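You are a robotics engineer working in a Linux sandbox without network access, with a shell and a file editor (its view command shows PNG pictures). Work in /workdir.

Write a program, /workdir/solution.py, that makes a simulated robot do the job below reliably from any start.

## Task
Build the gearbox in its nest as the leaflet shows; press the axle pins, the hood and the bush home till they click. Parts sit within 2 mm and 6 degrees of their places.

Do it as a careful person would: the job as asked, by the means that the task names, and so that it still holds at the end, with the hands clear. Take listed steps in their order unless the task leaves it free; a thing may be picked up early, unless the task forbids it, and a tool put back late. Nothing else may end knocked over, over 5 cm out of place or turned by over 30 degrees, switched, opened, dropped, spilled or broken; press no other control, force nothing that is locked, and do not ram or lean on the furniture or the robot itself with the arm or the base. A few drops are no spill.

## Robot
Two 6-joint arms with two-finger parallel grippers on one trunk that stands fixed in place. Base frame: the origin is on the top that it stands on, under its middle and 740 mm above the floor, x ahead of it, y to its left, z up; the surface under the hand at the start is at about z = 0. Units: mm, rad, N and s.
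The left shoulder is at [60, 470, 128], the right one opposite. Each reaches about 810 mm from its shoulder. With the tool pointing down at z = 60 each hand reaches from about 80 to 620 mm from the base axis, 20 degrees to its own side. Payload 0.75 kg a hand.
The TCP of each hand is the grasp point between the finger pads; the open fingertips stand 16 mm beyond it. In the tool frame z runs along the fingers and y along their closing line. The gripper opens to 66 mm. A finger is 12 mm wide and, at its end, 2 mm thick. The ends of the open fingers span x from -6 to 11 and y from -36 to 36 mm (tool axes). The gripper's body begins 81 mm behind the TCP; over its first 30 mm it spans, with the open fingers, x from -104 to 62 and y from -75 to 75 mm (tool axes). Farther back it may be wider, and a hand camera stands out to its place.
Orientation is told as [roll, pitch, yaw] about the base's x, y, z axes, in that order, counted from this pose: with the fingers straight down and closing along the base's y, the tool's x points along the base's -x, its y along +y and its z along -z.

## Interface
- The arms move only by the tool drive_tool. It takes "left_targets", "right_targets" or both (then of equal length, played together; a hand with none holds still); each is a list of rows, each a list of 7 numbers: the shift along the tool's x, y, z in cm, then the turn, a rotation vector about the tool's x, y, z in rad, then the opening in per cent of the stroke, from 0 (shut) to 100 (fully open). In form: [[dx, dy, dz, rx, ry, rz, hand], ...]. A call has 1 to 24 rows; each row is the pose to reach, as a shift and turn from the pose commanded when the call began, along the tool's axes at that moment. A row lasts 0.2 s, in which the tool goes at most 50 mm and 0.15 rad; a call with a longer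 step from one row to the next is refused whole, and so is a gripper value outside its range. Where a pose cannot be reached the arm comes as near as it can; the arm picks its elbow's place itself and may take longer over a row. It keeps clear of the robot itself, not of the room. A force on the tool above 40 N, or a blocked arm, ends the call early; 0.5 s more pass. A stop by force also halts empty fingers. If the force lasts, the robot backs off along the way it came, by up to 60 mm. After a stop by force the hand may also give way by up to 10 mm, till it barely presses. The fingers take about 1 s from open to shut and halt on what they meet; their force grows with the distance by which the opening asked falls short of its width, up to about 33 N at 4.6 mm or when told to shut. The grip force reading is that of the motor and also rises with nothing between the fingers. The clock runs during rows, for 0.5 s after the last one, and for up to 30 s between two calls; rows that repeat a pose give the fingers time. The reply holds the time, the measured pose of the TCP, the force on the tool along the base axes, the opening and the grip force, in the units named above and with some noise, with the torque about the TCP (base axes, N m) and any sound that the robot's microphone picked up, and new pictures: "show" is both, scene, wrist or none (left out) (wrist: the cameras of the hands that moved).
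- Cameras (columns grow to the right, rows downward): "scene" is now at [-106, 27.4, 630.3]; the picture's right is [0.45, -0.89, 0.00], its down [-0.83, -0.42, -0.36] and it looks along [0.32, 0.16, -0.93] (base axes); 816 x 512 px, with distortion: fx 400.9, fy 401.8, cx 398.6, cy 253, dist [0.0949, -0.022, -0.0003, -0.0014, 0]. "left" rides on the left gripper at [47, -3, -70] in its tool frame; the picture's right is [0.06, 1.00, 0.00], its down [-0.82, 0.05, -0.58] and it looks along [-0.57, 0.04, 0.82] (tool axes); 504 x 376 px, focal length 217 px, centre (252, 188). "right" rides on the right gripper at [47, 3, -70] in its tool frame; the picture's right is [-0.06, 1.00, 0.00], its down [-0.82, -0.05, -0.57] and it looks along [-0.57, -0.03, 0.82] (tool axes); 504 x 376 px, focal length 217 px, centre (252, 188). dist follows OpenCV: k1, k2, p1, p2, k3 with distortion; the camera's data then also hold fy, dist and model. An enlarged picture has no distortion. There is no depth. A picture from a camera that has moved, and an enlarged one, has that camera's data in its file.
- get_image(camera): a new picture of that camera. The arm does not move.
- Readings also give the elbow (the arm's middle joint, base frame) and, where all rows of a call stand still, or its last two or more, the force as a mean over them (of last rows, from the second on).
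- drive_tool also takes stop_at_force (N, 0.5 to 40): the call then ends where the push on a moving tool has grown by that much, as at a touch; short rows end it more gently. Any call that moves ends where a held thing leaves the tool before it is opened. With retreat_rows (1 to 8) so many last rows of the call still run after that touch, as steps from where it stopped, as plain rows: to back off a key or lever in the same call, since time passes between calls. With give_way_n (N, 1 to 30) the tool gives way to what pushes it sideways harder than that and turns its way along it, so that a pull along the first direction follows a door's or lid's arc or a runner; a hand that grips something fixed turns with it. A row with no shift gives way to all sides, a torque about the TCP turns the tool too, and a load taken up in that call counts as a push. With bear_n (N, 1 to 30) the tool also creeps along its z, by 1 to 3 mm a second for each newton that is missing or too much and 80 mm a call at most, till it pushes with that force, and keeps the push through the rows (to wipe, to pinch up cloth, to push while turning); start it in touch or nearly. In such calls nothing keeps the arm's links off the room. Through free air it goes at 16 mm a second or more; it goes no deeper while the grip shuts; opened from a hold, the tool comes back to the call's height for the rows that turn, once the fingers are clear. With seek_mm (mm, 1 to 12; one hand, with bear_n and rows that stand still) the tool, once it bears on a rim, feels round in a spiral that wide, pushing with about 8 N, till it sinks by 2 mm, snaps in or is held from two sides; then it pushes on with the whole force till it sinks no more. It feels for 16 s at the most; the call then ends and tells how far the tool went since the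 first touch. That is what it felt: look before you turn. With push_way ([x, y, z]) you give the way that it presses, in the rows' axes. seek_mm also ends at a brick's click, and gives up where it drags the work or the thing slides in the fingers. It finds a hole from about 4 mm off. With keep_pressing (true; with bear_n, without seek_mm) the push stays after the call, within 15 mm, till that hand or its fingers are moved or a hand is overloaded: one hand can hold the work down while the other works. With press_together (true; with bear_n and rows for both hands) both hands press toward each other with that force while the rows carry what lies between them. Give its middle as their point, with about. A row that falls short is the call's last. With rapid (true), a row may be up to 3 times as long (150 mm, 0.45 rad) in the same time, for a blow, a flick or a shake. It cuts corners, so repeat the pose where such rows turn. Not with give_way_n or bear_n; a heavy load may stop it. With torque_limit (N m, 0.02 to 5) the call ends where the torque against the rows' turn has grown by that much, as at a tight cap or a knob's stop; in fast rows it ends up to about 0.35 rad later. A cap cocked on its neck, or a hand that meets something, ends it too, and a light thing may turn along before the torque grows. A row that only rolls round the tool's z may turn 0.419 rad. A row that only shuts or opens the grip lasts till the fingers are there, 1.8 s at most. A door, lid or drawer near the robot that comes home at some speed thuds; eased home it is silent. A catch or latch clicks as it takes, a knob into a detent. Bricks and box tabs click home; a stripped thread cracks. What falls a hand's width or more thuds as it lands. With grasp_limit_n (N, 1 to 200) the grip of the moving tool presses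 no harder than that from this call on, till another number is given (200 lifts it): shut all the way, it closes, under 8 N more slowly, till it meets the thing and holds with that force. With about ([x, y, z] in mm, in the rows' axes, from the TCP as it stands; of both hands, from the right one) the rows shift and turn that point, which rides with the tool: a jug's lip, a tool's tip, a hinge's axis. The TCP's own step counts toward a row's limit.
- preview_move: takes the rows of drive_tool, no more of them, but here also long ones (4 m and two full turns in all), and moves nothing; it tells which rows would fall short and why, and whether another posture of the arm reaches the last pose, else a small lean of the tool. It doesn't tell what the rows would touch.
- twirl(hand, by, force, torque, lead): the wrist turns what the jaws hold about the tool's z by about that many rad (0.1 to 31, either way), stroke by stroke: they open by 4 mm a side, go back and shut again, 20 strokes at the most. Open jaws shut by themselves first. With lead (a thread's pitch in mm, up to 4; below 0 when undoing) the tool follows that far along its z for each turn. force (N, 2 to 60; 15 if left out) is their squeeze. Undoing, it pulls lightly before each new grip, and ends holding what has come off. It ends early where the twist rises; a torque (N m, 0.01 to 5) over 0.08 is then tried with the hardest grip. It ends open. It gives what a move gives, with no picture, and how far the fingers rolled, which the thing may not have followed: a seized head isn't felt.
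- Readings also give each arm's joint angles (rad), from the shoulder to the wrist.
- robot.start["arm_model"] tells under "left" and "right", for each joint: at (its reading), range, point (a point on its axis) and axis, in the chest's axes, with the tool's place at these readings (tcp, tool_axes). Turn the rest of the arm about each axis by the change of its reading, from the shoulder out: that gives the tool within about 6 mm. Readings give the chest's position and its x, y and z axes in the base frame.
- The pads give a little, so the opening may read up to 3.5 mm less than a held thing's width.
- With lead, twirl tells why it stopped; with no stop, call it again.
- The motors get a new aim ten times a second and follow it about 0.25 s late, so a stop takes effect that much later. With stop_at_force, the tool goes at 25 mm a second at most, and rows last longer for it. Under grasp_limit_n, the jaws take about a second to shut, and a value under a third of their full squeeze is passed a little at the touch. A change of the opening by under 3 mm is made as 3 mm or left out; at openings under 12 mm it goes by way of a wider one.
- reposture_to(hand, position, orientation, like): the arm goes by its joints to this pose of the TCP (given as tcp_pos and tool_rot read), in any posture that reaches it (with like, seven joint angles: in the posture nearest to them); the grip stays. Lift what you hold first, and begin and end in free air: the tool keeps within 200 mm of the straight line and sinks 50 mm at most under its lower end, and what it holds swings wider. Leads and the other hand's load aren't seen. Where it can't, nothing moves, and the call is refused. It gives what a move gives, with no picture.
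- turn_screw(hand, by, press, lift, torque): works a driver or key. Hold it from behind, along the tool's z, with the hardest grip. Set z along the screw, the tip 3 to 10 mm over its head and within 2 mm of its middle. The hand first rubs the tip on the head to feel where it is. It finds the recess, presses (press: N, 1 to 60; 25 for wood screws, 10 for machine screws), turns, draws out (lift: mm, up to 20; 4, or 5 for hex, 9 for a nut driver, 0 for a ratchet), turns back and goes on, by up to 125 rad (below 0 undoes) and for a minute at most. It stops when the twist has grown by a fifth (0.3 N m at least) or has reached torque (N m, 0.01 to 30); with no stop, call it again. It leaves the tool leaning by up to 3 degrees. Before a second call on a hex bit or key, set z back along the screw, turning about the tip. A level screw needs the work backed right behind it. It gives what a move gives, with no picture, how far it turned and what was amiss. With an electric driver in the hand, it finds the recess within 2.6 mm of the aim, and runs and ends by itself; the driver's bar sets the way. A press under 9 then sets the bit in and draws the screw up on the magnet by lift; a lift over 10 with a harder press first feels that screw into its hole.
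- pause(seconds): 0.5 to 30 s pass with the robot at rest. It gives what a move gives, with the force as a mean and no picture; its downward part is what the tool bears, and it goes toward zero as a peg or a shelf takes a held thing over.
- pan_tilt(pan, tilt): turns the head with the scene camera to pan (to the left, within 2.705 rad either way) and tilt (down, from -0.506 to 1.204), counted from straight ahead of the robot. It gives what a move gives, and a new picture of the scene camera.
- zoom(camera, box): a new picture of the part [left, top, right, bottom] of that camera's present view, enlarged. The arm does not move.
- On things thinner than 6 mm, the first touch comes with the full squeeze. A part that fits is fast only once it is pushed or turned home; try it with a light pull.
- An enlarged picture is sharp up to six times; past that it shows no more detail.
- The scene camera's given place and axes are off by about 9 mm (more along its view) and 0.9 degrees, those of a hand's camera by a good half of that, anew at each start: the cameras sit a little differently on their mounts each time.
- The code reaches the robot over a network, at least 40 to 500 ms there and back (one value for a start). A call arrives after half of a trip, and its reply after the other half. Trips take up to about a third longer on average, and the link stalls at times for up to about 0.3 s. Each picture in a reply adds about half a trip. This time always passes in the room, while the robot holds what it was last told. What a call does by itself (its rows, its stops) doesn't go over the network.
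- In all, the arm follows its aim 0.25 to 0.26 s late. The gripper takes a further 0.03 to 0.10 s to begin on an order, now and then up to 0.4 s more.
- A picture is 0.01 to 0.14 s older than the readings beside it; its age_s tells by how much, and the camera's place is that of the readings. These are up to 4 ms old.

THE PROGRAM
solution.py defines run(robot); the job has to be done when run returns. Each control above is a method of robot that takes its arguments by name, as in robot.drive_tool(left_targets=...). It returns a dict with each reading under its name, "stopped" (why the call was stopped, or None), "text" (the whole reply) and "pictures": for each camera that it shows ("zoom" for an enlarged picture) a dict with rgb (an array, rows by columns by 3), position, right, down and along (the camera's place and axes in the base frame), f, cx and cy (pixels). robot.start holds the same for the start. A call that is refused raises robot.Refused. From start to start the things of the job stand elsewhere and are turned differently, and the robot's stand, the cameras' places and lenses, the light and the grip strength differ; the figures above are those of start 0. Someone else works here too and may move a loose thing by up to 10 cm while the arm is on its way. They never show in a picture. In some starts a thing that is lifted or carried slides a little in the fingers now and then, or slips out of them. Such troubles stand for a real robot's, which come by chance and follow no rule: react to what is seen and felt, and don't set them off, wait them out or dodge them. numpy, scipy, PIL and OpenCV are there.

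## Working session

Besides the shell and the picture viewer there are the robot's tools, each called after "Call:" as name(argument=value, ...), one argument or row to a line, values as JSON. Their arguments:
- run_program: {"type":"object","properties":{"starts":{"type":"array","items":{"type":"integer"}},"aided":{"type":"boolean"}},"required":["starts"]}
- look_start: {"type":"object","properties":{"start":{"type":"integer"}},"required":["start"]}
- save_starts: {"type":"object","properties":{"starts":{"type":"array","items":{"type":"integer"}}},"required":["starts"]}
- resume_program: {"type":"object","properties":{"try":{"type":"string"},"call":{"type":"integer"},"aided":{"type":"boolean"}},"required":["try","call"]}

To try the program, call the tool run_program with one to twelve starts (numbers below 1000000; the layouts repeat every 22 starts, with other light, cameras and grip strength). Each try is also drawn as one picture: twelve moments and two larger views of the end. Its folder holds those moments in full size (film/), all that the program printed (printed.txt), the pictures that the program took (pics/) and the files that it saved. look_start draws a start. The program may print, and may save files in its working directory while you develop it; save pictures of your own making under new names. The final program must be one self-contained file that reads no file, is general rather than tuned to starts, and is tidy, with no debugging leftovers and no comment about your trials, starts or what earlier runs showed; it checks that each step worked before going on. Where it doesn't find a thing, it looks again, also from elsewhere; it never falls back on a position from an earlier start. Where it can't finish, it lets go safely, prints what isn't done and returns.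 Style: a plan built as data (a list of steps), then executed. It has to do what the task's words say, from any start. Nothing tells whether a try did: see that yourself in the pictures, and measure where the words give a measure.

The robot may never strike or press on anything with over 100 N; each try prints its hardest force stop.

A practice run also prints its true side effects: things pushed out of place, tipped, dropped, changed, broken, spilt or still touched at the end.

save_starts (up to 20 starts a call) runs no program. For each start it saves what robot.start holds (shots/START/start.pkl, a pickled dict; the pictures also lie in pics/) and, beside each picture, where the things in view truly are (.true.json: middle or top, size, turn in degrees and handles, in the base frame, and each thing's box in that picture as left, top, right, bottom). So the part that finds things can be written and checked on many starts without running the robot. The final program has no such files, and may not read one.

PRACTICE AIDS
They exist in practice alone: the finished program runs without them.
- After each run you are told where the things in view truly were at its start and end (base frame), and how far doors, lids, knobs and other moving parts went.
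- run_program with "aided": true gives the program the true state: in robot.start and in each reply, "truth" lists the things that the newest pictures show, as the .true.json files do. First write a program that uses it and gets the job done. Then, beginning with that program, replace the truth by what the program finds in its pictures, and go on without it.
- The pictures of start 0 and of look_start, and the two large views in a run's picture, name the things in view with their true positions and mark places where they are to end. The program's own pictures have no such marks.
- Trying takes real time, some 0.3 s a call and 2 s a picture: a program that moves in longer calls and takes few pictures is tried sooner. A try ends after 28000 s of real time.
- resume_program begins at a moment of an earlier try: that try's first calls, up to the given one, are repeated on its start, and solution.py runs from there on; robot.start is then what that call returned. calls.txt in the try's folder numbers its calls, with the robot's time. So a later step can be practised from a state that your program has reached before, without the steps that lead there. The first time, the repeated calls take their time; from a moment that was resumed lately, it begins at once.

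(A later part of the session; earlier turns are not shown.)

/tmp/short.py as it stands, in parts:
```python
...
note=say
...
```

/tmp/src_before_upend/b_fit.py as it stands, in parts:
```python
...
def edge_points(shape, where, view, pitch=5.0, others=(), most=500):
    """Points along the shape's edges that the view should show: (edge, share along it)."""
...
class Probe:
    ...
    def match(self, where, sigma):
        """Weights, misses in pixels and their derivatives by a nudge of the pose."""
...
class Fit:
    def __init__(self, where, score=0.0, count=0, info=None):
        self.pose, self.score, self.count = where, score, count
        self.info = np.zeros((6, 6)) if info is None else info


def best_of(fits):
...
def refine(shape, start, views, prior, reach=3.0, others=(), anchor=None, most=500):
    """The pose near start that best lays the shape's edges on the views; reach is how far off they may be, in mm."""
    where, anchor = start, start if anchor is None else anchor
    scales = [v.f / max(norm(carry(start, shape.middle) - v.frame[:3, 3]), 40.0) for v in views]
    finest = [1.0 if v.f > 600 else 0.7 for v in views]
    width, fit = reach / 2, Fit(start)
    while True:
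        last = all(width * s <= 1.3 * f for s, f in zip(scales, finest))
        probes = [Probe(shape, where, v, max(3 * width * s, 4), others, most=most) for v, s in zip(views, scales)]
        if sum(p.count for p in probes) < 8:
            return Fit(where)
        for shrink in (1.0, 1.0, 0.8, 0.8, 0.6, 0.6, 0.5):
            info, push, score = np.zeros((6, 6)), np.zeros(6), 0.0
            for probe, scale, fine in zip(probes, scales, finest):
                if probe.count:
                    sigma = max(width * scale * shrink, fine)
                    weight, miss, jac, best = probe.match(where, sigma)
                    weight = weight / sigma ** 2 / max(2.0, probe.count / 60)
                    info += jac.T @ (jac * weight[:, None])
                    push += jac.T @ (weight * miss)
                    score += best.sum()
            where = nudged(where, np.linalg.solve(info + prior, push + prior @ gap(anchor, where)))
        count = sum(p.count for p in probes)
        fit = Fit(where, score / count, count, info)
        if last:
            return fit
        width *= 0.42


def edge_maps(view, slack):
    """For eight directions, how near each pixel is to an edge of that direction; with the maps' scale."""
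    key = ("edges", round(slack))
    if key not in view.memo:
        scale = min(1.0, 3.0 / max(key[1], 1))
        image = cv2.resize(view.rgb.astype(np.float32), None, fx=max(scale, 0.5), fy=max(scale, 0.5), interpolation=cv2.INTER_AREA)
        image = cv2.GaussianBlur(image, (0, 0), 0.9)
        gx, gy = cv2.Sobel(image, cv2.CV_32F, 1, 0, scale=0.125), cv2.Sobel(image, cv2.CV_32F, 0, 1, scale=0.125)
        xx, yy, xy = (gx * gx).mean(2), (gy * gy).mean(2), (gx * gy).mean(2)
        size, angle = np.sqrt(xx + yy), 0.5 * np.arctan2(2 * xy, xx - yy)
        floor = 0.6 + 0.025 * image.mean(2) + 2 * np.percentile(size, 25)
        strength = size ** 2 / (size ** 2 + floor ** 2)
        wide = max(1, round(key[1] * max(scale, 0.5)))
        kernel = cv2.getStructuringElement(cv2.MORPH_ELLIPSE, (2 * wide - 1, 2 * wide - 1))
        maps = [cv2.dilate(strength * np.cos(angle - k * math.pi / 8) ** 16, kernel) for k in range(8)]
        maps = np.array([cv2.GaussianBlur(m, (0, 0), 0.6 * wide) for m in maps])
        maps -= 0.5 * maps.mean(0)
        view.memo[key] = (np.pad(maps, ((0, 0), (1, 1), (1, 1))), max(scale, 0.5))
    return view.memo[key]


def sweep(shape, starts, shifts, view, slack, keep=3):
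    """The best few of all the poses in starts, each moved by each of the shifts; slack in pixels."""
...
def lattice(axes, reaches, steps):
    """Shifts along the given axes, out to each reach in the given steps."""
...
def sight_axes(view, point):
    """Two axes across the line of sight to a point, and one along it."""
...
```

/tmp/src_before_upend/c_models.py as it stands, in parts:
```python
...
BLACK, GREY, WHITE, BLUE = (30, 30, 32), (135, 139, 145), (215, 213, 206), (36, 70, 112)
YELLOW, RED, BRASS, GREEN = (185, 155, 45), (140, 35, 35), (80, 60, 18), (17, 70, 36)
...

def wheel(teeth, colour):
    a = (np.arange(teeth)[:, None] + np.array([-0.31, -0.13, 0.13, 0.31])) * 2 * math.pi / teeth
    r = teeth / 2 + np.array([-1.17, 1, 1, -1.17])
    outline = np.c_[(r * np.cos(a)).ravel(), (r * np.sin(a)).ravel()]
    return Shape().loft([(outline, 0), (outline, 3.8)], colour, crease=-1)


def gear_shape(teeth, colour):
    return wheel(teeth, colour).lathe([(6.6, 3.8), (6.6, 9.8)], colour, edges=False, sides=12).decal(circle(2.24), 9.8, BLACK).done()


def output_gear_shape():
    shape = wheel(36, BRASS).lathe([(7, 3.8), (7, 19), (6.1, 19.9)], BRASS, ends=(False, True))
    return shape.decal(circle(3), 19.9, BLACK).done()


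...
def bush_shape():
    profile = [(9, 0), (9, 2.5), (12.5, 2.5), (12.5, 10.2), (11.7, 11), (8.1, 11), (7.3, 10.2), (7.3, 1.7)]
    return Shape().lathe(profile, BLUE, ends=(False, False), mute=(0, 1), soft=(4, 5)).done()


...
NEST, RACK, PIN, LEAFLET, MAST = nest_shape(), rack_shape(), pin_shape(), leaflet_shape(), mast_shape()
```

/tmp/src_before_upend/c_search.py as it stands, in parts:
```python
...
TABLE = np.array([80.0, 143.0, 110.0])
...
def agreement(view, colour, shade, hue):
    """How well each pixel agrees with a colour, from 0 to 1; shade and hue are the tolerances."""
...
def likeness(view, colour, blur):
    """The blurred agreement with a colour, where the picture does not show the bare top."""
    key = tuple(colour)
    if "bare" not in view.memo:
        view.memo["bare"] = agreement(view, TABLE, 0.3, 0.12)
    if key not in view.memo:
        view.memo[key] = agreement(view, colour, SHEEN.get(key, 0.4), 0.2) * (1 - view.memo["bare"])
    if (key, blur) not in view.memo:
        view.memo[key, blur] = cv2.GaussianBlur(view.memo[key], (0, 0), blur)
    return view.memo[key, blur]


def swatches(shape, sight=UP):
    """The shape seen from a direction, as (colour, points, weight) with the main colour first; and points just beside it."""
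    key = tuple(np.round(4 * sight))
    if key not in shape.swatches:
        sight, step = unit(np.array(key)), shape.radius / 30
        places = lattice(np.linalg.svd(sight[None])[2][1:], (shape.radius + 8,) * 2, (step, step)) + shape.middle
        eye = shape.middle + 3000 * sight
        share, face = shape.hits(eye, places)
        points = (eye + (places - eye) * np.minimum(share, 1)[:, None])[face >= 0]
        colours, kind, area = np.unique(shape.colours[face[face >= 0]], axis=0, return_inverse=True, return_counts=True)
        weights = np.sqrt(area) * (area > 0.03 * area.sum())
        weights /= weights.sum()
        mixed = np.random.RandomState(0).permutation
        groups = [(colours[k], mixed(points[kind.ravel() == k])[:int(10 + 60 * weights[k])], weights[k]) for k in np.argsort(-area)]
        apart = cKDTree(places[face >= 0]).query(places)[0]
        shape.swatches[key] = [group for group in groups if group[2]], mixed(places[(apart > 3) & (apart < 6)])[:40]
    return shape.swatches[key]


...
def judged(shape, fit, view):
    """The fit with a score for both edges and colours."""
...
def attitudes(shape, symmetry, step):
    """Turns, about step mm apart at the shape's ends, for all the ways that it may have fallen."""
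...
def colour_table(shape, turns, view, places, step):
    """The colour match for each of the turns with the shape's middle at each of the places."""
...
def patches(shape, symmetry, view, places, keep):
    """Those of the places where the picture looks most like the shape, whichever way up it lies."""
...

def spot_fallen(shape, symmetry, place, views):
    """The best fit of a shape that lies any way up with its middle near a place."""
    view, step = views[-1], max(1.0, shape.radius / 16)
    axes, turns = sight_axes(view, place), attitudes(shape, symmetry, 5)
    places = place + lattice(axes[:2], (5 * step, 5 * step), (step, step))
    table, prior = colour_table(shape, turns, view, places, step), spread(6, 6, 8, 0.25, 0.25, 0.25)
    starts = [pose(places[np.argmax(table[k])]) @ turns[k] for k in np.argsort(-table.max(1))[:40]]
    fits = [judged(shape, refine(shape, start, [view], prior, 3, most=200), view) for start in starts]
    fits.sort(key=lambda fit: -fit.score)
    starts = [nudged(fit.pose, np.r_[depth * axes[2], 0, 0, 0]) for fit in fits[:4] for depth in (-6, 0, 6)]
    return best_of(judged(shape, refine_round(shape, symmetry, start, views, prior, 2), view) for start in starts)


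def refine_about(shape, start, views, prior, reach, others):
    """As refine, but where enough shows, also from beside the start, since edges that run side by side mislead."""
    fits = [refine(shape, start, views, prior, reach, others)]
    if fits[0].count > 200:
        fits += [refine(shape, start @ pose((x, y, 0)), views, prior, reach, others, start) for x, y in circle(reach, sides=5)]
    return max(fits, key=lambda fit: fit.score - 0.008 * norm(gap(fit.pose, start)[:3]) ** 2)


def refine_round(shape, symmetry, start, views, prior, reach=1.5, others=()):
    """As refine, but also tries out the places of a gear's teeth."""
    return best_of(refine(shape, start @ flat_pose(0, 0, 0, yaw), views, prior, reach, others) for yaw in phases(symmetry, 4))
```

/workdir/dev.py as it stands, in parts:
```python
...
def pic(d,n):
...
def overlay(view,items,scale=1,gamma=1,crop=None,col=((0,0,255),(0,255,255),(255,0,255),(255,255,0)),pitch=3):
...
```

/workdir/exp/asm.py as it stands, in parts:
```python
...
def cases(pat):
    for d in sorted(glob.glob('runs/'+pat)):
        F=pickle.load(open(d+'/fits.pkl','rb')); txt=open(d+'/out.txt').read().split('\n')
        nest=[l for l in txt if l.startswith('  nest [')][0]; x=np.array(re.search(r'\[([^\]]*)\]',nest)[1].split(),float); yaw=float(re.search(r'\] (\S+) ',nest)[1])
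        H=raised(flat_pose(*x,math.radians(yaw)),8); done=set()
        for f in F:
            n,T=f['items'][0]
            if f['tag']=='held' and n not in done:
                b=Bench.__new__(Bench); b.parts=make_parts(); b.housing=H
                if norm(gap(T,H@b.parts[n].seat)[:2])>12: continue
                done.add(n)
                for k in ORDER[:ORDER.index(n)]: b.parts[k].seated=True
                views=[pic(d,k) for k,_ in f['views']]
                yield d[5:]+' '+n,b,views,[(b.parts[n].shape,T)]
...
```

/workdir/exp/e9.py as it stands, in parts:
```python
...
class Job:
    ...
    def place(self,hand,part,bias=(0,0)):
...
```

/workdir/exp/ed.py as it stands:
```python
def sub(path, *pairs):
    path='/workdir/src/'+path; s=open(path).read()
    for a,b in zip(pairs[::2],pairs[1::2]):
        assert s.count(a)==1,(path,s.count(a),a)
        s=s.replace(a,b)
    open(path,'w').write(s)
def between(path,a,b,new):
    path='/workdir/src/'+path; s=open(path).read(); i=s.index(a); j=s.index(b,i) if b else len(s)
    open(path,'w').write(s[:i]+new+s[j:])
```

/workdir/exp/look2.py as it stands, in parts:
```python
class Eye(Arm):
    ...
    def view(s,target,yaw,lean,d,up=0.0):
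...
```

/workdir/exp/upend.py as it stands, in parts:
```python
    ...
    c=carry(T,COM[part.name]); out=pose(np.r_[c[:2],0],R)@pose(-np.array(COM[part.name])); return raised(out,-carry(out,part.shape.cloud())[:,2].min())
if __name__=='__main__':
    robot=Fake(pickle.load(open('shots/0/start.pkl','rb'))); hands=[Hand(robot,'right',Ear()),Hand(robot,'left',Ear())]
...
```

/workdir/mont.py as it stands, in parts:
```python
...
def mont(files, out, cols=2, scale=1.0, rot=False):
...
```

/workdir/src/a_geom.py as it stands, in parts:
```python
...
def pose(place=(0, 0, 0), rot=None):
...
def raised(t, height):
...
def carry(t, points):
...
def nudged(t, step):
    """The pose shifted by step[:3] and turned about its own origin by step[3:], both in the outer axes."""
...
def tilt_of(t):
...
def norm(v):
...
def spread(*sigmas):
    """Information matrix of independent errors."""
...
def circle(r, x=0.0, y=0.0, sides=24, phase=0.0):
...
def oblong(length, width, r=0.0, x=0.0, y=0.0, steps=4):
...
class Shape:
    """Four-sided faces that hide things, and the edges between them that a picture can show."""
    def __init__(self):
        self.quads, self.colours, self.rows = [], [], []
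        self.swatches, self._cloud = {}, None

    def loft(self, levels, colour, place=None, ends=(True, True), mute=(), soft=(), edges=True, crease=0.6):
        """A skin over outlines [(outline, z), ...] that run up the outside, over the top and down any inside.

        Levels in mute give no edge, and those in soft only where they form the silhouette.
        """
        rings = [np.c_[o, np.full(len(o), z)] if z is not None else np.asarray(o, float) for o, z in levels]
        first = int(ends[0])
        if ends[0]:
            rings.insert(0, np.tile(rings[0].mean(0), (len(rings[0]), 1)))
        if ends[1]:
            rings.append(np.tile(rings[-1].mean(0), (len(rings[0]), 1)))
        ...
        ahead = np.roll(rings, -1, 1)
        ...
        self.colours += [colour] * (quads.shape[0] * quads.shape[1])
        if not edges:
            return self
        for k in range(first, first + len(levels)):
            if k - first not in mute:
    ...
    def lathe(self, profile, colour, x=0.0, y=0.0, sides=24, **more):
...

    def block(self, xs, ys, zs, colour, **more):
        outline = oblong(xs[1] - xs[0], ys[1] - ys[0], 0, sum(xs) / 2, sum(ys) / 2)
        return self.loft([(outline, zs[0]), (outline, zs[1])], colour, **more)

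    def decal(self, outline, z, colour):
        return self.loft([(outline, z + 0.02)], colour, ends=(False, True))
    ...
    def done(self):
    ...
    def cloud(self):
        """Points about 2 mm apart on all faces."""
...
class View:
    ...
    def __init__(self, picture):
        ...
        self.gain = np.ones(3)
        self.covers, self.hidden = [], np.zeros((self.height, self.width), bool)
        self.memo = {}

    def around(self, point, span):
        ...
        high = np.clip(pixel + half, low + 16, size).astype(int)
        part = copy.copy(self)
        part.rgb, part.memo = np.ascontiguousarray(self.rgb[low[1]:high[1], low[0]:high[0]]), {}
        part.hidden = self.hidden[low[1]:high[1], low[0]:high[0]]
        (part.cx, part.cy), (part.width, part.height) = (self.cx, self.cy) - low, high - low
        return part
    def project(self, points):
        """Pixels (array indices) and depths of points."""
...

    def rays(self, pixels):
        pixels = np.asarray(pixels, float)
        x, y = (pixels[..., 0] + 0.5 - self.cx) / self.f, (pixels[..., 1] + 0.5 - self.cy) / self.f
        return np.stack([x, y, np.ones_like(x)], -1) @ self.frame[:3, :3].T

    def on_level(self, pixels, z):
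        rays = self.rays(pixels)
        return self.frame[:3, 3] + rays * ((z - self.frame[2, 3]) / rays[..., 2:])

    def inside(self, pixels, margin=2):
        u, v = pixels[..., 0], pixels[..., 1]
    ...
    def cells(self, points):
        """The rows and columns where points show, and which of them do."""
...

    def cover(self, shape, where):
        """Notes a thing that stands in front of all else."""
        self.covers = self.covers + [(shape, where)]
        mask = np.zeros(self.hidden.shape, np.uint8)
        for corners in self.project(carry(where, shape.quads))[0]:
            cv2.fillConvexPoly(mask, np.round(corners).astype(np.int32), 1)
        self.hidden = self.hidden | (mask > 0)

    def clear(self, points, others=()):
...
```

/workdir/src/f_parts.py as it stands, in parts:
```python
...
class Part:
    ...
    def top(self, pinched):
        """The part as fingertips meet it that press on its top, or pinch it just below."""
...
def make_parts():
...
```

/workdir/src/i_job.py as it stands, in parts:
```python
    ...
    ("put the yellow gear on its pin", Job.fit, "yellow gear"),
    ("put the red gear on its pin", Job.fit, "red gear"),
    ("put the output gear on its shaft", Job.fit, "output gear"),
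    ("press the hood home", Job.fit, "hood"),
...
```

View /workdir/v/a.png

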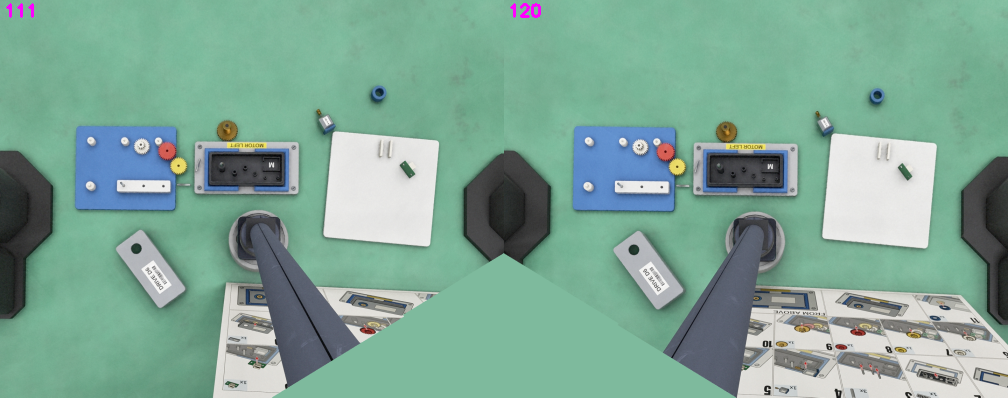

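```bash
cd /workdir && cat > /tmp/p.py <<'E'
from ed import *
sub('a_geom.py','''        self.covers, self.hidden = [], np.zeros((self.height, self.width), bool)
''','''        self.covers, self.hidden = [], np.zeros((self.height, self.width), bool)
        self.known = np.zeros((self.height, self.width), np.float32)
''','''        part = copy.copy(self)
        part.rgb, part.memo = np.ascontiguousarray(self.rgb[low[1]:high[1], low[0]:high[0]]), {}
        part.hidden = self.hidden[low[1]:high[1], low[0]:high[0]]
''','''        part, window = copy.copy(self), np.s_[low[1]:high[1], low[0]:high[0]]
        part.rgb, part.hidden, part.known, part.memo = np.ascontiguousarray(self.rgb[window]), self.hidden[window], self.known[window], {}
''','''    def cover(self, shape, where):
        """Notes a thing that stands in front of all else."""
        self.covers = self.covers + [(shape, where)]
        mask = np.zeros(self.hidden.shape, np.uint8)
        for corners in self.project(carry(where, shape.quads))[0]:
            cv2.fillConvexPoly(mask, np.round(corners).astype(np.int32), 1)
        self.hidden = self.hidden | (mask > 0)
''','''    def mask(self, quads):
        """Ones where the faces show."""
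        mask, (pixels, depths) = np.zeros(self.hidden.shape, np.uint8), self.project(quads)
        for corners in pixels[depths.min(1) > 2]:
            cv2.fillConvexPoly(mask, np.round(corners).astype(np.int32), 1)
        return mask

    def cover(self, shape, where):
        """Notes a thing that stands in front of all else."""
        self.covers = self.covers + [(shape, where)]
        self.hidden = self.hidden | (self.mask(carry(where, shape.quads)) > 0)
''','''    def rays(self, pixels):
        pixels = np.asarray(pixels, float)
        x, y = (pixels[..., 0] + 0.5 - self.cx) / self.f, (pixels[..., 1] + 0.5 - self.cy) / self.f
        return np.stack([x, y, np.ones_like(x)], -1) @ self.frame[:3, :3].T

    def on_level(self, pixels, z):
        rays = self.rays(pixels)
        return self.frame[:3, 3] + rays * ((z - self.frame[2, 3]) / rays[..., 2:])

''','','''    def block(self, xs, ys, zs, colour, **more):
        outline = oblong(xs[1] - xs[0], ys[1] - ys[0], 0, sum(xs) / 2, sum(ys) / 2)
        return self.loft([(outline, zs[0]), (outline, zs[1])], colour, **more)

''','')
sub('b_fit.py','''    def __init__(self, where, score=0.0, count=0, info=None):
        self.pose, self.score, self.count = where, score, count
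        self.info = np.zeros((6, 6)) if info is None else info
''','''    def __init__(self, where, score=0.0, count=0):
        self.pose, self.score, self.count = where, score, count
''','''        count = sum(p.count for p in probes)
        fit = Fit(where, score / count, count, info)
        if last:
            return fit
''','''        if last:
            count = sum(p.count for p in probes)
            return Fit(where, score / count, count)
''','    width, fit = reach / 2, Fit(start)\n','    width = reach / 2\n')
sub('c_search.py','''where the picture does not show the bare top."""''','''where the picture shows neither the bare top nor a known thing."""''',
'''view.memo["bare"] = agreement(view, TABLE, 0.3, 0.12)''','''view.memo["bare"] = np.maximum(agreement(view, TABLE, 0.3, 0.12), view.known)''',
'''def swatches(shape''','''def discount(view, things):
    """Notes the pixels that show just what the known things have there; returns the view."""
    view.known, view.memo = np.zeros_like(view.known), {}
    for shape, where in things:
        wide = 2 * int(4 * view.f / norm(where[:3, 3] - view.frame[:3, 3])) + 1
        for colour in np.unique(shape.colours, axis=0):
            mask = view.mask(carry(where, shape.quads[(shape.colours == colour).all(1)]))
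            alike = (mask > 0) & (agreement(view, colour, 0.5, 0.2) > 0.3) if mask.any() else mask
            if alike.any():
                tolerance = (0.7, 0.25) if np.ptp(colour) > 40 else (0.15, 0.1)
                same = np.minimum(1.5 * agreement(view, np.median(view.rgb[alike], 0) * view.gain, *tolerance), 1)
                view.known = np.maximum(view.known, same * cv2.dilate(mask, np.ones((wide, wide), np.uint8)))
    return view


def swatches(shape''')
sub('c_models.py','''    return Shape().loft([(outline, 0), (outline, 3.8)], colour, crease=-1)''','''    return Shape().loft([(outline, 0), (outline, 3.8)], colour, crease=-1).decal(circle(bore)[::-1], -0.04, BLACK)''',
'def wheel(teeth, colour):','def wheel(teeth, bore, colour):','wheel(teeth, colour).lathe','wheel(teeth, 2.24, colour).lathe','wheel(36, BRASS)','wheel(36, 3.1, BRASS)',
'''    profile = [(9, 0), (9, 2.5), (12.5, 2.5), (12.5, 10.2), (11.7, 11), (8.1, 11), (7.3, 10.2), (7.3, 1.7)]
    return Shape().lathe(profile, BLUE, ends=(False, False), mute=(0, 1), soft=(4, 5)).done()''',
'''    profile = [(7.3, 1.7), (7.7, 0), (9, 0), (9, 2.5), (12.5, 2.5), (12.5, 10.2), (11.7, 11), (8.1, 11), (7.3, 10.2), (7.3, 1.7)]
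    return Shape().lathe(profile, BLUE, ends=(False, False), mute=(0, 3), soft=(6, 7)).done()''')
E
./r /tmp/p.py; grep -n "\.rays\|on_level\|\.block(\|\.info" src/*.py; ./f 032_start11 | grep -n "inspect bush" | head -20 | cut -c1-120; ./r exp/show.py 032_start11 197 032 2>/dev/null; cat > /tmp/q.py <<'E'
from dev import *
ims=[]
for d,n in (('032_start11',197),('032_start15',219),('033_start15',147),('033_start15',139),('033_start15',145),('033_start11',127)):
    v=pic('runs/'+d,n); ims.append(overlay(v,[],1,0.65))
mont(ims,'v/a.png',3)
E
./r /tmp/q.py
```

```text
122:  inspect bush [ 218.82 -170.26   12.  ] 0.28 [ 231.45 -166.78    4.57] tilt 103.24 pic 197
123:  inspect bush [ 98.63 -46.74  12.  ] 0.32 [ 98.14 -40.82   9.26] tilt 49.73 pic 198
124:  inspect bush [148.71 -46.74  12.  ] 0.33 [147.07 -67.46  37.61] tilt 51.27 pic 199
128:  inspect bush [113.65 -48.38  12.  ] 0.44 [107.34 -47.87  10.87] tilt 58.81 pic 203
134:  inspect bush [ 98.81 -45.57  12.  ] 0.43 [ 97.33 -46.62   6.92] tilt 65.95 pic 207
138:  inspect bush [147.4  -44.96  12.  ] 0.45 [148.75 -46.98   7.18] tilt 65.06 pic 211
142:  inspect bush [ 98.64 -45.29  12.  ] 0.4 [ 98.3  -47.28  10.08] tilt 65.19 pic 215
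143:  inspect bush [112.   -45.29  12.  ] 0.45 [111.05 -46.19   7.28] tilt 65.1 pic 216
147:  inspect bush [101.01 -44.5   12.  ] 0.36 [ 97.03 -44.02   5.84] tilt 113.17 pic 220
148:  inspect bush [147.75 -44.5   12.  ] 0.36 [158.12 -35.07   1.95] tilt 69.71 pic 221
149:  inspect bush [134.39 -47.84  12.  ] 0.44 [141.24 -46.59   6.98] tilt 66.16 pic 222
```

View /workdir/v/a.png

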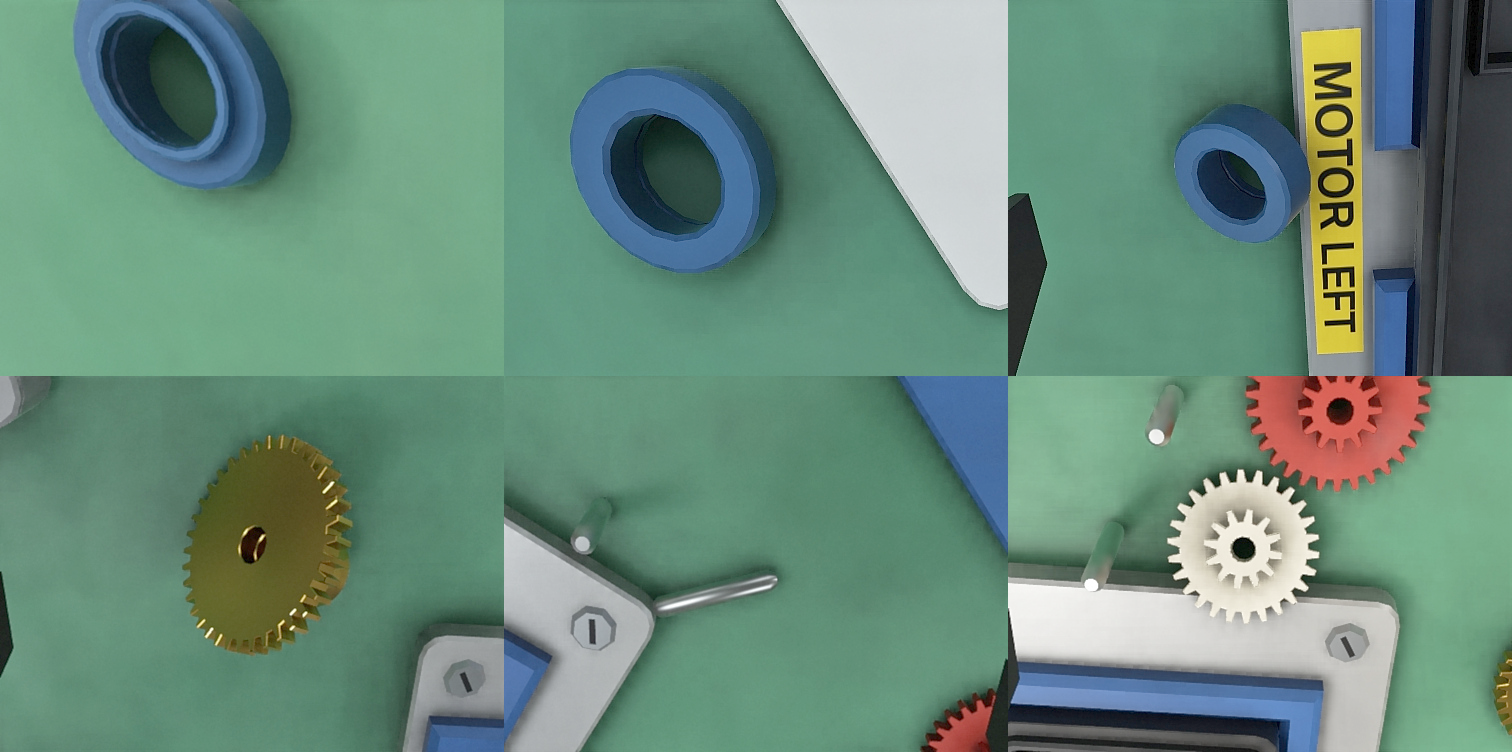

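```bash
cd /workdir && cat > exp/fallen.py <<'E'
from dev import *
import re
parts=make_parts()
def pname(t): return [n for n in parts if n.split()[0] in t and not (n=='motor' and 'driver' in t) and not (n=='output gear' and 'bush' in t)][0]
def cases():
    out=[('028_start104',218,219,'red gear',(122,49),None),('025_start90',140,141,'motor',(207,10),None),('028_start100',66,67,'output gear',(89,90),None),('032_start11',196,197,'bush',(228,-168),180)]
    for d in sorted(glob.glob('runs/03[2-9]*')+glob.glob('runs/04*')):
        if os.path.exists(d+'/cases.pkl'):
            out+=[(d[5:],a,b,pname(t['name']),t['centre'][:2],t['tilt']) for t,a,b in pickle.load(open(d+'/cases.pkl','rb'))['cases']]
        F=pickle.load(open(d+'/fits.pkl','rb')); pend=[]; seen=[]
        for l in open(d+'/out.txt'):
            m=re.match(r'  inspect ([a-z 0-9]+?) \[ *([-\d.]+) +([-\d.]+).*pic (\d+)',l)
            if m: pend.append((m[1],float(m[2]),float(m[3]),int(m[4])))
            m=re.match(r'   TRUTH (.*) \[([-\d.]+), ([-\d.]+),.*tilt (\d+)',l)
            if m:
                for n,x,y,k in pend:
                    key=(n,round(float(m[2])/9),round(float(m[3])/9))
                    if math.hypot(x-float(m[2]),y-float(m[3]))<18 and key not in seen and pname(m[1])==n:
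                        seen.append(key); out.append((d[5:],[f for f in F if f['tag']=='inspect' and f['views'][-1][0]==k][0]['views'][0][0],k,n,(x,y),int(m[4])))
                pend=[]
    return out
def known(d):
    nest=[f for f in pickle.load(open(d+'/fits.pkl','rb')) if f['tag']=='nest'][-1]['items'][0][1]
    return [(NEST,nest),(parts['housing'].shape,raised(nest,8))]
if __name__=='__main__':
  ims=[]
  for k,(d,a,b,name,xy,tilt) in enumerate(cases()):
    if len(sys.argv)>1 and not any(w in name or w==str(k) for w in sys.argv[1:]) or 'pin' in name: continue
    d='runs/'+d; p=parts[name]; views=[discount(pic(d,n),known(d)) for n in (a,b)]; t0=time.time()
    places=np.r_[xy,12]+lattice(np.eye(3)[:2],(40,40),(p.shape.radius/4,)*2)
    found=patches(p.shape,p.symmetry,views[0],places,3); t1=time.time()
    f=spot_fallen(p.shape,p.symmetry,found[0],views)
    print(k,name,(np.array(found)[:,:2]-xy).round(0).tolist(),'fit',round(f.score,2),round(f.edges,2),carry(f.pose,p.shape.middle).round(0),'tilt %.0f'%np.degrees(tilt_of(f.pose)),'true',tilt,'t %.1f %.1f'%(t1-t0,time.time()-t1),flush=True)
    im=overlay(views[1],[(p.shape,f.pose)],1,0.65,pitch=4); cv2.putText(im,str(k),(4,16),0,0.55,(255,0,255),2); ims.append(im)
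  mont(ims[:9],'v/a.png',3)
E
time ./r exp/fallen.py
```

```text
0 red gear [[-4.0, -4.0], [-4.0, -21.0], [0.0, 13.0]] fit 0.29 0.45 [118.  50.  26.] tilt 82 true None t 0.6 4.2
1 motor [[6.0, 6.0], [-12.0, -12.0], [31.0, 25.0]] fit 0.47 0.67 [215.  16.  10.] tilt 90 true None t 2.4 13.1
2 output gear [[-5.0, 0.0], [0.0, -21.0], [16.0, 5.0]] fit 0.57 0.7 [85. 92. 19.] tilt 40 true None t 2.1 7.1
3 bush [[0.0, 0.0], [13.0, 7.0], [0.0, 13.0]] fit 0.49 0.64 [ 234. -168.    3.] tilt 2 true 180 t 0.5 3.3
4 motor [[0.0, 0.0], [-25.0, 0.0], [-25.0, -25.0]] fit 0.43 0.65 [206. -12.   7.] tilt 1 true 0 t 0.8 12.0
5 yellow gear [[4.0, 0.0]] fit 0.69 0.85 [152. 167.  -2.] tilt 179 true 0 t 0.5 5.4
6 yellow gear [[0.0, -8.0], [-4.0, 8.0], [12.0, 4.0]] fit 0.6 0.79 [232.  35.  -3.] tilt 179 true 0 t 0.3 3.8
7 output gear [[0.0, 0.0], [21.0, 5.0], [0.0, 21.0]] fit 0.62 0.76 [225. 114.   9.] tilt 1 true 0 t 0.4 4.0
8 motor [[6.0, 0.0]] fit 0.59 0.74 [ 279. -101.    8.] tilt 1 true 0 t 0.7 13.2
9 white gear [[0.0, 7.0], [4.0, -7.0], [15.0, 4.0]] fit 0.35 0.46 [201. 123.  14.] tilt 158 true 0 t 0.5 4.2
10 yellow gear [[0.0, 0.0], [16.0, 4.0], [4.0, 16.0]] fit 0.69 0.84 [261. 225.   9.] tilt 0 true 0 t 0.2 3.6
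11 bush [[7.0, -3.0], [10.0, -17.0], [-3.0, -13.0]] fit 0.69 0.79 [ 231. -146.    6.] tilt 0 true 0 t 0.2 2.4
12 red gear [[-4.0, 0.0], [13.0, 0.0], [4.0, 17.0]] fit 0.74 0.84 [192. 215.   8.] tilt 180 true 180 t 0.2 3.7
13 red gear [[-4.0, 0.0], [13.0, 0.0]] fit 0.66 0.77 [236. -42.   3.] tilt 179 true 180 t 0.1 3.5
14 red gear [[0.0, 0.0], [13.0, 13.0], [-4.0, 17.0]] fit 0.71 0.8 [236. -17.   3.] tilt 180 true 180 t 0.1 3.6
15 red gear [[0.0, 4.0], [0.0, -13.0], [17.0, 0.0]] fit 0.72 0.81 [237.   2.   3.] tilt 180 true 180 t 0.1 3.7
16 housing [[-18.0, 18.0]] fit 0.47 0.68 [  99. -101.   23.] tilt 9 true 10 t 1.0 10.8
17 yellow gear [[0.0, 0.0], [-4.0, -16.0], [-16.0, -4.0]] fit 0.81 0.93 [119. 135.   9.] tilt 179 true 180 t 0.3 3.0
18 white gear [[-4.0, 11.0], [-41.0, -7.0], [-19.0, 7.0]] fit 0.54 0.86 [144. 125.   4.] tilt 158 true 22 t 0.6 3.8
19 yellow gear [[-4.0, 4.0], [-20.0, 4.0], [-4.0, 20.0]] fit 0.62 0.79 [266. 324.   7.] tilt 0 true 0 t 0.1 3.1
20 red gear [[-8.0, 8.0], [-4.0, -8.0], [8.0, 13.0]] fit 0.63 0.8 [160. 152.   4.] tilt 0 true 0 t 0.1 3.2
21 output gear [[-5.0, 11.0], [-11.0, -11.0], [-27.0, 5.0]] fit 0.4 0.47 [218.  97.   7.] tilt 5 true 0 t 0.1 4.3
22 motor [[-6.0, 0.0], [-25.0, -18.0], [-31.0, 6.0]] fit 0.57 0.73 [203. -17.   8.] tilt 1 true 0 t 0.9 12.9
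23 driver board [[4.0, -13.0], [-9.0, 9.0], [-13.0, -9.0]] fit 0.38 0.49 [ 94. -89.  -4.] tilt 132 true 7 t 1.6 4.0
24 white gear [[0.0, 0.0], [4.0, 15.0], [-11.0, 11.0]] fit 0.67 0.85 [249.  97.  -2.] tilt 180 true 0 t 0.3 3.0
25 yellow gear [[0.0, 4.0], [16.0, 0.0], [4.0, -12.0]] fit 0.61 0.77 [246. 204.   9.] tilt 1 true 0 t 0.0 2.9
26 red gear [[0.0, 0.0], [4.0, 17.0]] fit 0.63 0.75 [260. 123.  -2.] tilt 180 true 0 t 0.1 3.5
27 output gear [[-11.0, 5.0], [5.0, -11.0], [11.0, 11.0]] fit 0.38 0.51 [ 50. 135.  20.] tilt 55 true 126 t 0.1 4.1
28 motor [[0.0, 0.0]] fit 0.6 0.75 [266. -90.   8.] tilt 0 true 0 t 0.6 13.0
29 driver board [[-4.0, -18.0], [-9.0, 0.0], [4.0, 18.0]] fit 0.4 0.48 [ 197. -151.   20.] tilt 121 true 0 t 0.5 3.7
31 bush [[0.0, 0.0], [-10.0, 10.0], [3.0, -13.0]] fit 0.63 0.84 [192.  11.   9.] tilt 31 true 31 t 0.4 2.9
real	3m13.410s
user	3m30.092s
sys	0m0.677s
```

```bash
cd /workdir && cat > /tmp/p.py <<'E'
from ed import *
sub('a_geom.py','''        self.quads, self.colours, self.rows = [], [], []
''','''        self.quads, self.colours, self.rows, self.rough = [], [], [], np.zeros((0, 4, 3))
''','''        if not edges:
            return self
''','''        if rough:
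            self.rough = np.concatenate([self.rough, self.quads[-1]])
            return self
''','edges=True, crease','rough=False, crease','''only where they form the silhouette.
''','''only where they form the silhouette. A rough skin
        stands for finer detail and gives no edges at all.
''')
sub('c_models.py','edges=False','rough=True')
sub('b_fit.py','''def edge_maps(view, slack):''','''def steps_in(image):
    """How surely each pixel lies on an edge, from 0 to 1, and the angle across that edge."""
    image = cv2.GaussianBlur(image, (0, 0), 0.9)
    gx, gy = cv2.Sobel(image, cv2.CV_32F, 1, 0, scale=0.125), cv2.Sobel(image, cv2.CV_32F, 0, 1, scale=0.125)
    xx, yy, xy = (gx * gx).mean(2), (gy * gy).mean(2), (gx * gy).mean(2)
    floor = 0.6 + 0.025 * image.mean(2) + 2 * np.percentile(np.sqrt(xx + yy), 25)
    return (xx + yy) / (xx + yy + floor ** 2), 0.5 * np.arctan2(2 * xy, xx - yy)


def plainness(shape, where, view):
    """How free of edges the picture is where the shape has none, from 0 to 1."""
    if "steps" not in view.memo:
        view.memo["steps"] = steps_in(view.rgb.astype(np.float32))[0]
    edge, share = edge_points(shape, where, view, 3, most=1500)
    busy = view.mask(carry(where, shape.rough)) | view.hidden
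    busy[view.cells(carry(where, shape.a[edge] + share[:, None] * (shape.b - shape.a)[edge]))[0]] = 1
    plain = view.mask(carry(where, shape.quads)) > cv2.dilate(busy, np.ones((9, 9), np.uint8))
    return 1 - (view.memo["steps"][plain].sum() + 100) / (plain.sum() + 300)


def edge_maps(view, slack):''','''        image = cv2.GaussianBlur(image, (0, 0), 0.9)
        gx, gy = cv2.Sobel(image, cv2.CV_32F, 1, 0, scale=0.125), cv2.Sobel(image, cv2.CV_32F, 0, 1, scale=0.125)
        xx, yy, xy = (gx * gx).mean(2), (gy * gy).mean(2), (gx * gy).mean(2)
        size, angle = np.sqrt(xx + yy), 0.5 * np.arctan2(2 * xy, xx - yy)
        floor = 0.6 + 0.025 * image.mean(2) + 2 * np.percentile(size, 25)
        strength = size ** 2 / (size ** 2 + floor ** 2)
''','''        strength, angle = steps_in(image)
''')
between('c_search.py','def spot_fallen','def refine_about','''def spot_fallen(shape, symmetry, place, views):
    """The best fit of a shape that lies any way up with its middle near a place."""
    view, step = views[-1], max(1.2, shape.radius / 10)
    axes, turns = sight_axes(view, place), attitudes(shape, symmetry, 6)
    places, shifts = place + lattice(axes[:2], (8 * step,) * 2, (step, step)), lattice(axes[:2], (4, 4), (0.5, 0.5))
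    table, prior = colour_table(shape, turns, view, places, step), spread(6, 6, 8, 0.25, 0.25, 0.25)
    ranks, found = np.argsort(-table.max(1)), []
    bands = np.digitize([tilt_of(turns[k]) for k in ranks], (0.1, 0.8, 1.57, 2.35, 3.0))
    for band in np.unique(bands):
        starts = [pose(places[np.argmax(table[k])]) @ turns[k] for k in ranks[bands == band][:8]]
        starts += sweep(shape, [nudged(start, np.r_[depth * axes[2], 0, 0, 0]) for start in starts for depth in (0, 8)], shifts, view, 4)
        fit = best_of(judged(shape, refine(shape, start, [view], prior, 3, most=200), view) for start in starts)
        for depth in (-5, 0, 5):
            fit = best_of([fit, judged(shape, refine_round(shape, symmetry, nudged(fit.pose, np.r_[depth * axes[2], 0, 0, 0]), views, prior, 2), view)])
        found.append(fit)

    def credit(fit):
        sunk = max(0.0, -carry(fit.pose, shape.cloud())[:, 2].min() - 3)
        return fit.score * plainness(shape, fit.pose, view) ** 2 / (1 + sunk / 15)

    note("      bands", [(round(np.degrees(tilt_of(f.pose))), round(float(f.score), 2), round(float(plainness(shape, f.pose, view)), 2), round(float(credit(f)), 2)) for f in found])  #dev
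    return max(found, key=credit)


''')
E
./r /tmp/p.py; sed -i 's/^parts=make_parts()$/parts=make_parts()\nif os.environ.get("V"): import dev; dev.note=print/' exp/fallen.py; time V=1 ./r exp/fallen.py 0 3 5 6 9 12 18 21 23 24 27 29 31 11
```

```text
      bands [(8, 0.17, 0.55, 0.03), (19, 0.19, 0.51, 0.05), (81, 0.27, 0.59, 0.07), (93, 0.25, 0.62, 0.09), (136, 0.18, 0.53, 0.05), (159, 0.14, 0.61, 0.05)]
0 red gear [[-4.0, -4.0], [-4.0, -21.0], [0.0, 13.0]] fit 0.25 0.38 [124.  47.  21.] tilt 93 true None t 0.4 7.0
      bands [(2, 0.49, 0.67, 0.22), (30, 0.38, 0.66, 0.13), (56, 0.33, 0.65, 0.1), (145, 0.3, 0.65, 0.06), (153, 0.36, 0.69, 0.12), (179, 0.43, 0.74, 0.24)]
3 bush [[0.0, 0.0], [13.0, 7.0], [0.0, 13.0]] fit 0.43 0.61 [ 233. -168.    6.] tilt 179 true 180 t 0.5 4.1
      bands [(1, 0.66, 0.86, 0.49), (0, 0.66, 0.87, 0.5), (44, 0.26, 0.72, 0.11), (108, 0.21, 0.65, 0.05), (180, 0.68, 0.83, 0.37), (172, 0.63, 0.83, 0.31)]
5 yellow gear [[4.0, 0.0]] fit 0.66 0.86 [152. 167.   4.] tilt 0 true 0 t 0.7 6.5
      bands [(1, 0.64, 0.86, 0.47), (1, 0.64, 0.86, 0.47), (51, 0.32, 0.78, 0.1), (123, 0.34, 0.79, 0.13), (179, 0.6, 0.78, 0.28), (179, 0.61, 0.78, 0.29)]
6 yellow gear [[0.0, -8.0], [-4.0, 8.0], [12.0, 4.0]] fit 0.64 0.82 [232.  35.   3.] tilt 1 true 0 t 0.2 5.7
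      bands [(0, 0.7, 0.85, 0.51), (0, 0.71, 0.85, 0.51), (42, 0.36, 0.82, 0.21), (112, 0.27, 0.76, 0.12), (155, 0.46, 0.8, 0.17), (180, 0.63, 0.83, 0.36)]
9 white gear [[0.0, 7.0], [4.0, -7.0], [15.0, 4.0]] fit 0.71 0.9 [205. 122.   5.] tilt 0 true 0 t 0.6 5.2
      bands [(1, 0.7, 0.88, 0.54), (1, 0.71, 0.88, 0.55), (65, 0.38, 0.86, 0.16), (128, 0.31, 0.8, 0.2), (179, 0.41, 0.9, 0.33), (179, 0.44, 0.89, 0.35)]
11 bush [[7.0, -3.0], [10.0, -17.0], [-3.0, -13.0]] fit 0.71 0.82 [ 231. -146.    6.] tilt 1 true 0 t 0.4 3.2
      bands [(0, 0.66, 0.97, 0.62), (16, 0.41, 0.93, 0.35), (15, 0.4, 0.93, 0.34), (150, 0.37, 0.97, 0.3), (180, 0.79, 0.97, 0.74), (180, 0.76, 0.97, 0.72)]
12 red gear [[-4.0, 0.0], [13.0, 0.0], [4.0, 17.0]] fit 0.79 0.92 [192. 215.   8.] tilt 180 true 180 t 0.2 5.6
      bands [(21, 0.63, 0.83, 0.44), (21, 0.63, 0.83, 0.44), (21, 0.6, 0.83, 0.41), (112, 0.31, 0.66, 0.13), (158, 0.61, 0.81, 0.39), (161, 0.61, 0.81, 0.4)]
18 white gear [[-4.0, 11.0], [-41.0, -7.0], [-19.0, 7.0]] fit 0.63 0.96 [144. 127.   9.] tilt 21 true 22 t 0.4 4.7
      bands [(0, 0.66, 0.92, 0.55), (11, 0.38, 0.86, 0.27), (50, 0.31, 0.81, 0.12), (136, 0.35, 0.81, 0.12), (179, 0.62, 0.82, 0.21), (179, 0.61, 0.82, 0.21)]
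21 output gear [[-5.0, 11.0], [-11.0, -11.0], [-27.0, 5.0]] fit 0.66 0.79 [219.  97.   9.] tilt 0 true 0 t 1.3 8.5
      bands [(7, 0.59, 0.92, 0.5), (7, 0.59, 0.92, 0.5), (81, 0.49, 0.71, 0.25), (125, 0.33, 0.85, 0.14), (164, 0.4, 0.68, 0.13), (171, 0.5, 0.66, 0.17)]
23 driver board [[4.0, -13.0], [-9.0, 9.0], [-13.0, -9.0]] fit 0.59 0.83 [ 86. -81.  13.] tilt 7 true 7 t 1.5 5.4
      bands [(1, 0.66, 0.81, 0.44), (22, 0.44, 0.79, 0.2), (40, 0.4, 0.72, 0.15), (180, 0.7, 0.76, 0.33), (178, 0.58, 0.76, 0.25), (179, 0.63, 0.76, 0.29)]
24 white gear [[0.0, 0.0], [4.0, 15.0], [-11.0, 11.0]] fit 0.66 0.84 [249.  97.   4.] tilt 1 true 0 t 0.1 4.5
      bands [(8, 0.19, 0.8, 0.12), (33, 0.27, 0.86, 0.14), (55, 0.39, 0.89, 0.31), (126, 0.59, 0.94, 0.52), (135, 0.27, 0.91, 0.21), (145, 0.26, 0.86, 0.11)]
27 output gear [[-11.0, 5.0], [5.0, -11.0], [11.0, 11.0]] fit 0.59 0.75 [ 61. 128.  10.] tilt 126 true 126 t 0.3 7.0
      bands [(15, 0.17, 0.9, 0.14), (37, 0.19, 0.9, 0.15), (97, 0.3, 0.95, 0.08), (121, 0.4, 0.85, 0.29), (164, 0.44, 0.7, 0.15), (177, 0.54, 0.69, 0.2)]
29 driver board [[-4.0, -18.0], [-9.0, 0.0], [4.0, 18.0]] fit 0.4 0.47 [ 197. -151.   20.] tilt 121 true 0 t 0.4 4.4
      bands [(20, 0.32, 0.78, 0.2), (31, 0.63, 0.9, 0.52), (66, 0.41, 0.78, 0.21), (114, 0.29, 0.75, 0.14), (150, 0.39, 0.91, 0.32), (169, 0.27, 0.85, 0.19)]
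31 bush [[0.0, 0.0], [-10.0, 10.0], [3.0, -13.0]] fit 0.63 0.88 [192.  11.   9.] tilt 31 true 31 t 0.4 2.6
real	1m26.254s
user	1m40.368s
sys	0m0.699s
```

```bash
cd /workdir && cat > /tmp/p.py <<'E'
from ed import *
between('c_search.py','def spot_fallen','def refine_about','''def spot_fallen(shape, symmetry, place, views):
    """The best fit of a shape that lies any way up with its middle near a place."""
    view, step = views[-1], max(1.2, shape.radius / 10)
    axes, turns = sight_axes(view, place), attitudes(shape, symmetry, 6)
    places, shifts = place + lattice(axes[:2], (8 * step,) * 2, (step, step)), lattice(axes[:2], (4, 4), (0.5, 0.5))
    table, prior = colour_table(shape, turns, view, places, step), spread(6, 6, 8, 0.25, 0.25, 0.25)
    ranks, found = np.argsort(-table.max(1)), []
    bands = np.digitize([tilt_of(turns[k]) for k in ranks], (0.1, 0.8, 1.57, 2.35, 3.0))
    for band in np.unique(bands):
        starts = [pose(places[np.argmax(table[k])]) @ turns[k] for k in ranks[bands == band][:8]]
        starts += sweep(shape, [nudged(start, np.r_[depth * axes[2], 0, 0, 0]) for start in starts for depth in (0, 8)], shifts, view, 4)
        fit = best_of(judged(shape, refine(shape, start, [view], prior, 3, most=200), view) for start in starts)
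        for depth in (-5, 0, 5):
            start = nudged(fit.pose, np.r_[depth * axes[2], 0, 0, 0])
            fit = best_of([fit, judged(shape, refine_round(shape, symmetry, start, views, prior, 2), view)])
        sunk = max(0.0, -carry(fit.pose, shape.cloud())[:, 2].min() - 3)
        found.append(Fit(fit.pose, fit.score * (plainness(shape, fit.pose, view) / 0.9) ** 2 / (1 + sunk / 15)))
    note("      bands", [(round(np.degrees(tilt_of(f.pose))), round(float(f.score), 2)) for f in found])  #dev
    return best_of(found)


''')
E
./r /tmp/p.py; sed -i 's/round(f.edges,2),//' exp/fallen.py; time ./r exp/fallen.py 0 1 2 3 4 16 22 28 29
```

```text
0 red gear [[-4.0, -4.0], [-4.0, -21.0], [0.0, 13.0]] fit 0.12 [124.  47.  21.] tilt 93 true None t 0.7 6.4
1 motor [[6.0, 6.0], [-12.0, -12.0], [31.0, 25.0]] fit 0.3 [214.  16.  10.] tilt 90 true None t 3.3 17.4
2 output gear [[-5.0, 0.0], [0.0, -21.0], [16.0, 5.0]] fit 0.58 [85. 92. 19.] tilt 40 true None t 0.7 7.1
3 bush [[0.0, 0.0], [13.0, 7.0], [0.0, 13.0]] fit 0.29 [ 233. -168.    6.] tilt 179 true 180 t 0.7 3.8
4 motor [[0.0, 0.0], [-25.0, 0.0], [-25.0, -25.0]] fit 0.36 [206. -12.   8.] tilt 1 true 0 t 0.8 16.8
16 housing [[-18.0, 18.0]] fit 0.25 [102. -98.  13.] tilt 13 true 10 t 1.2 14.3
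22 motor [[-6.0, 0.0], [-25.0, -18.0], [-31.0, 6.0]] fit 0.51 [203. -17.   8.] tilt 1 true 0 t 0.8 18.4
28 motor [[0.0, 0.0]] fit 0.47 [266. -90.   9.] tilt 1 true 0 t 0.6 16.1
29 driver board [[-4.0, -18.0], [-9.0, 0.0], [4.0, 18.0]] fit 0.36 [ 197. -151.   20.] tilt 121 true 0 t 1.6 5.7
real	1m59.503s
user	2m6.689s
sys	0m0.292s
```

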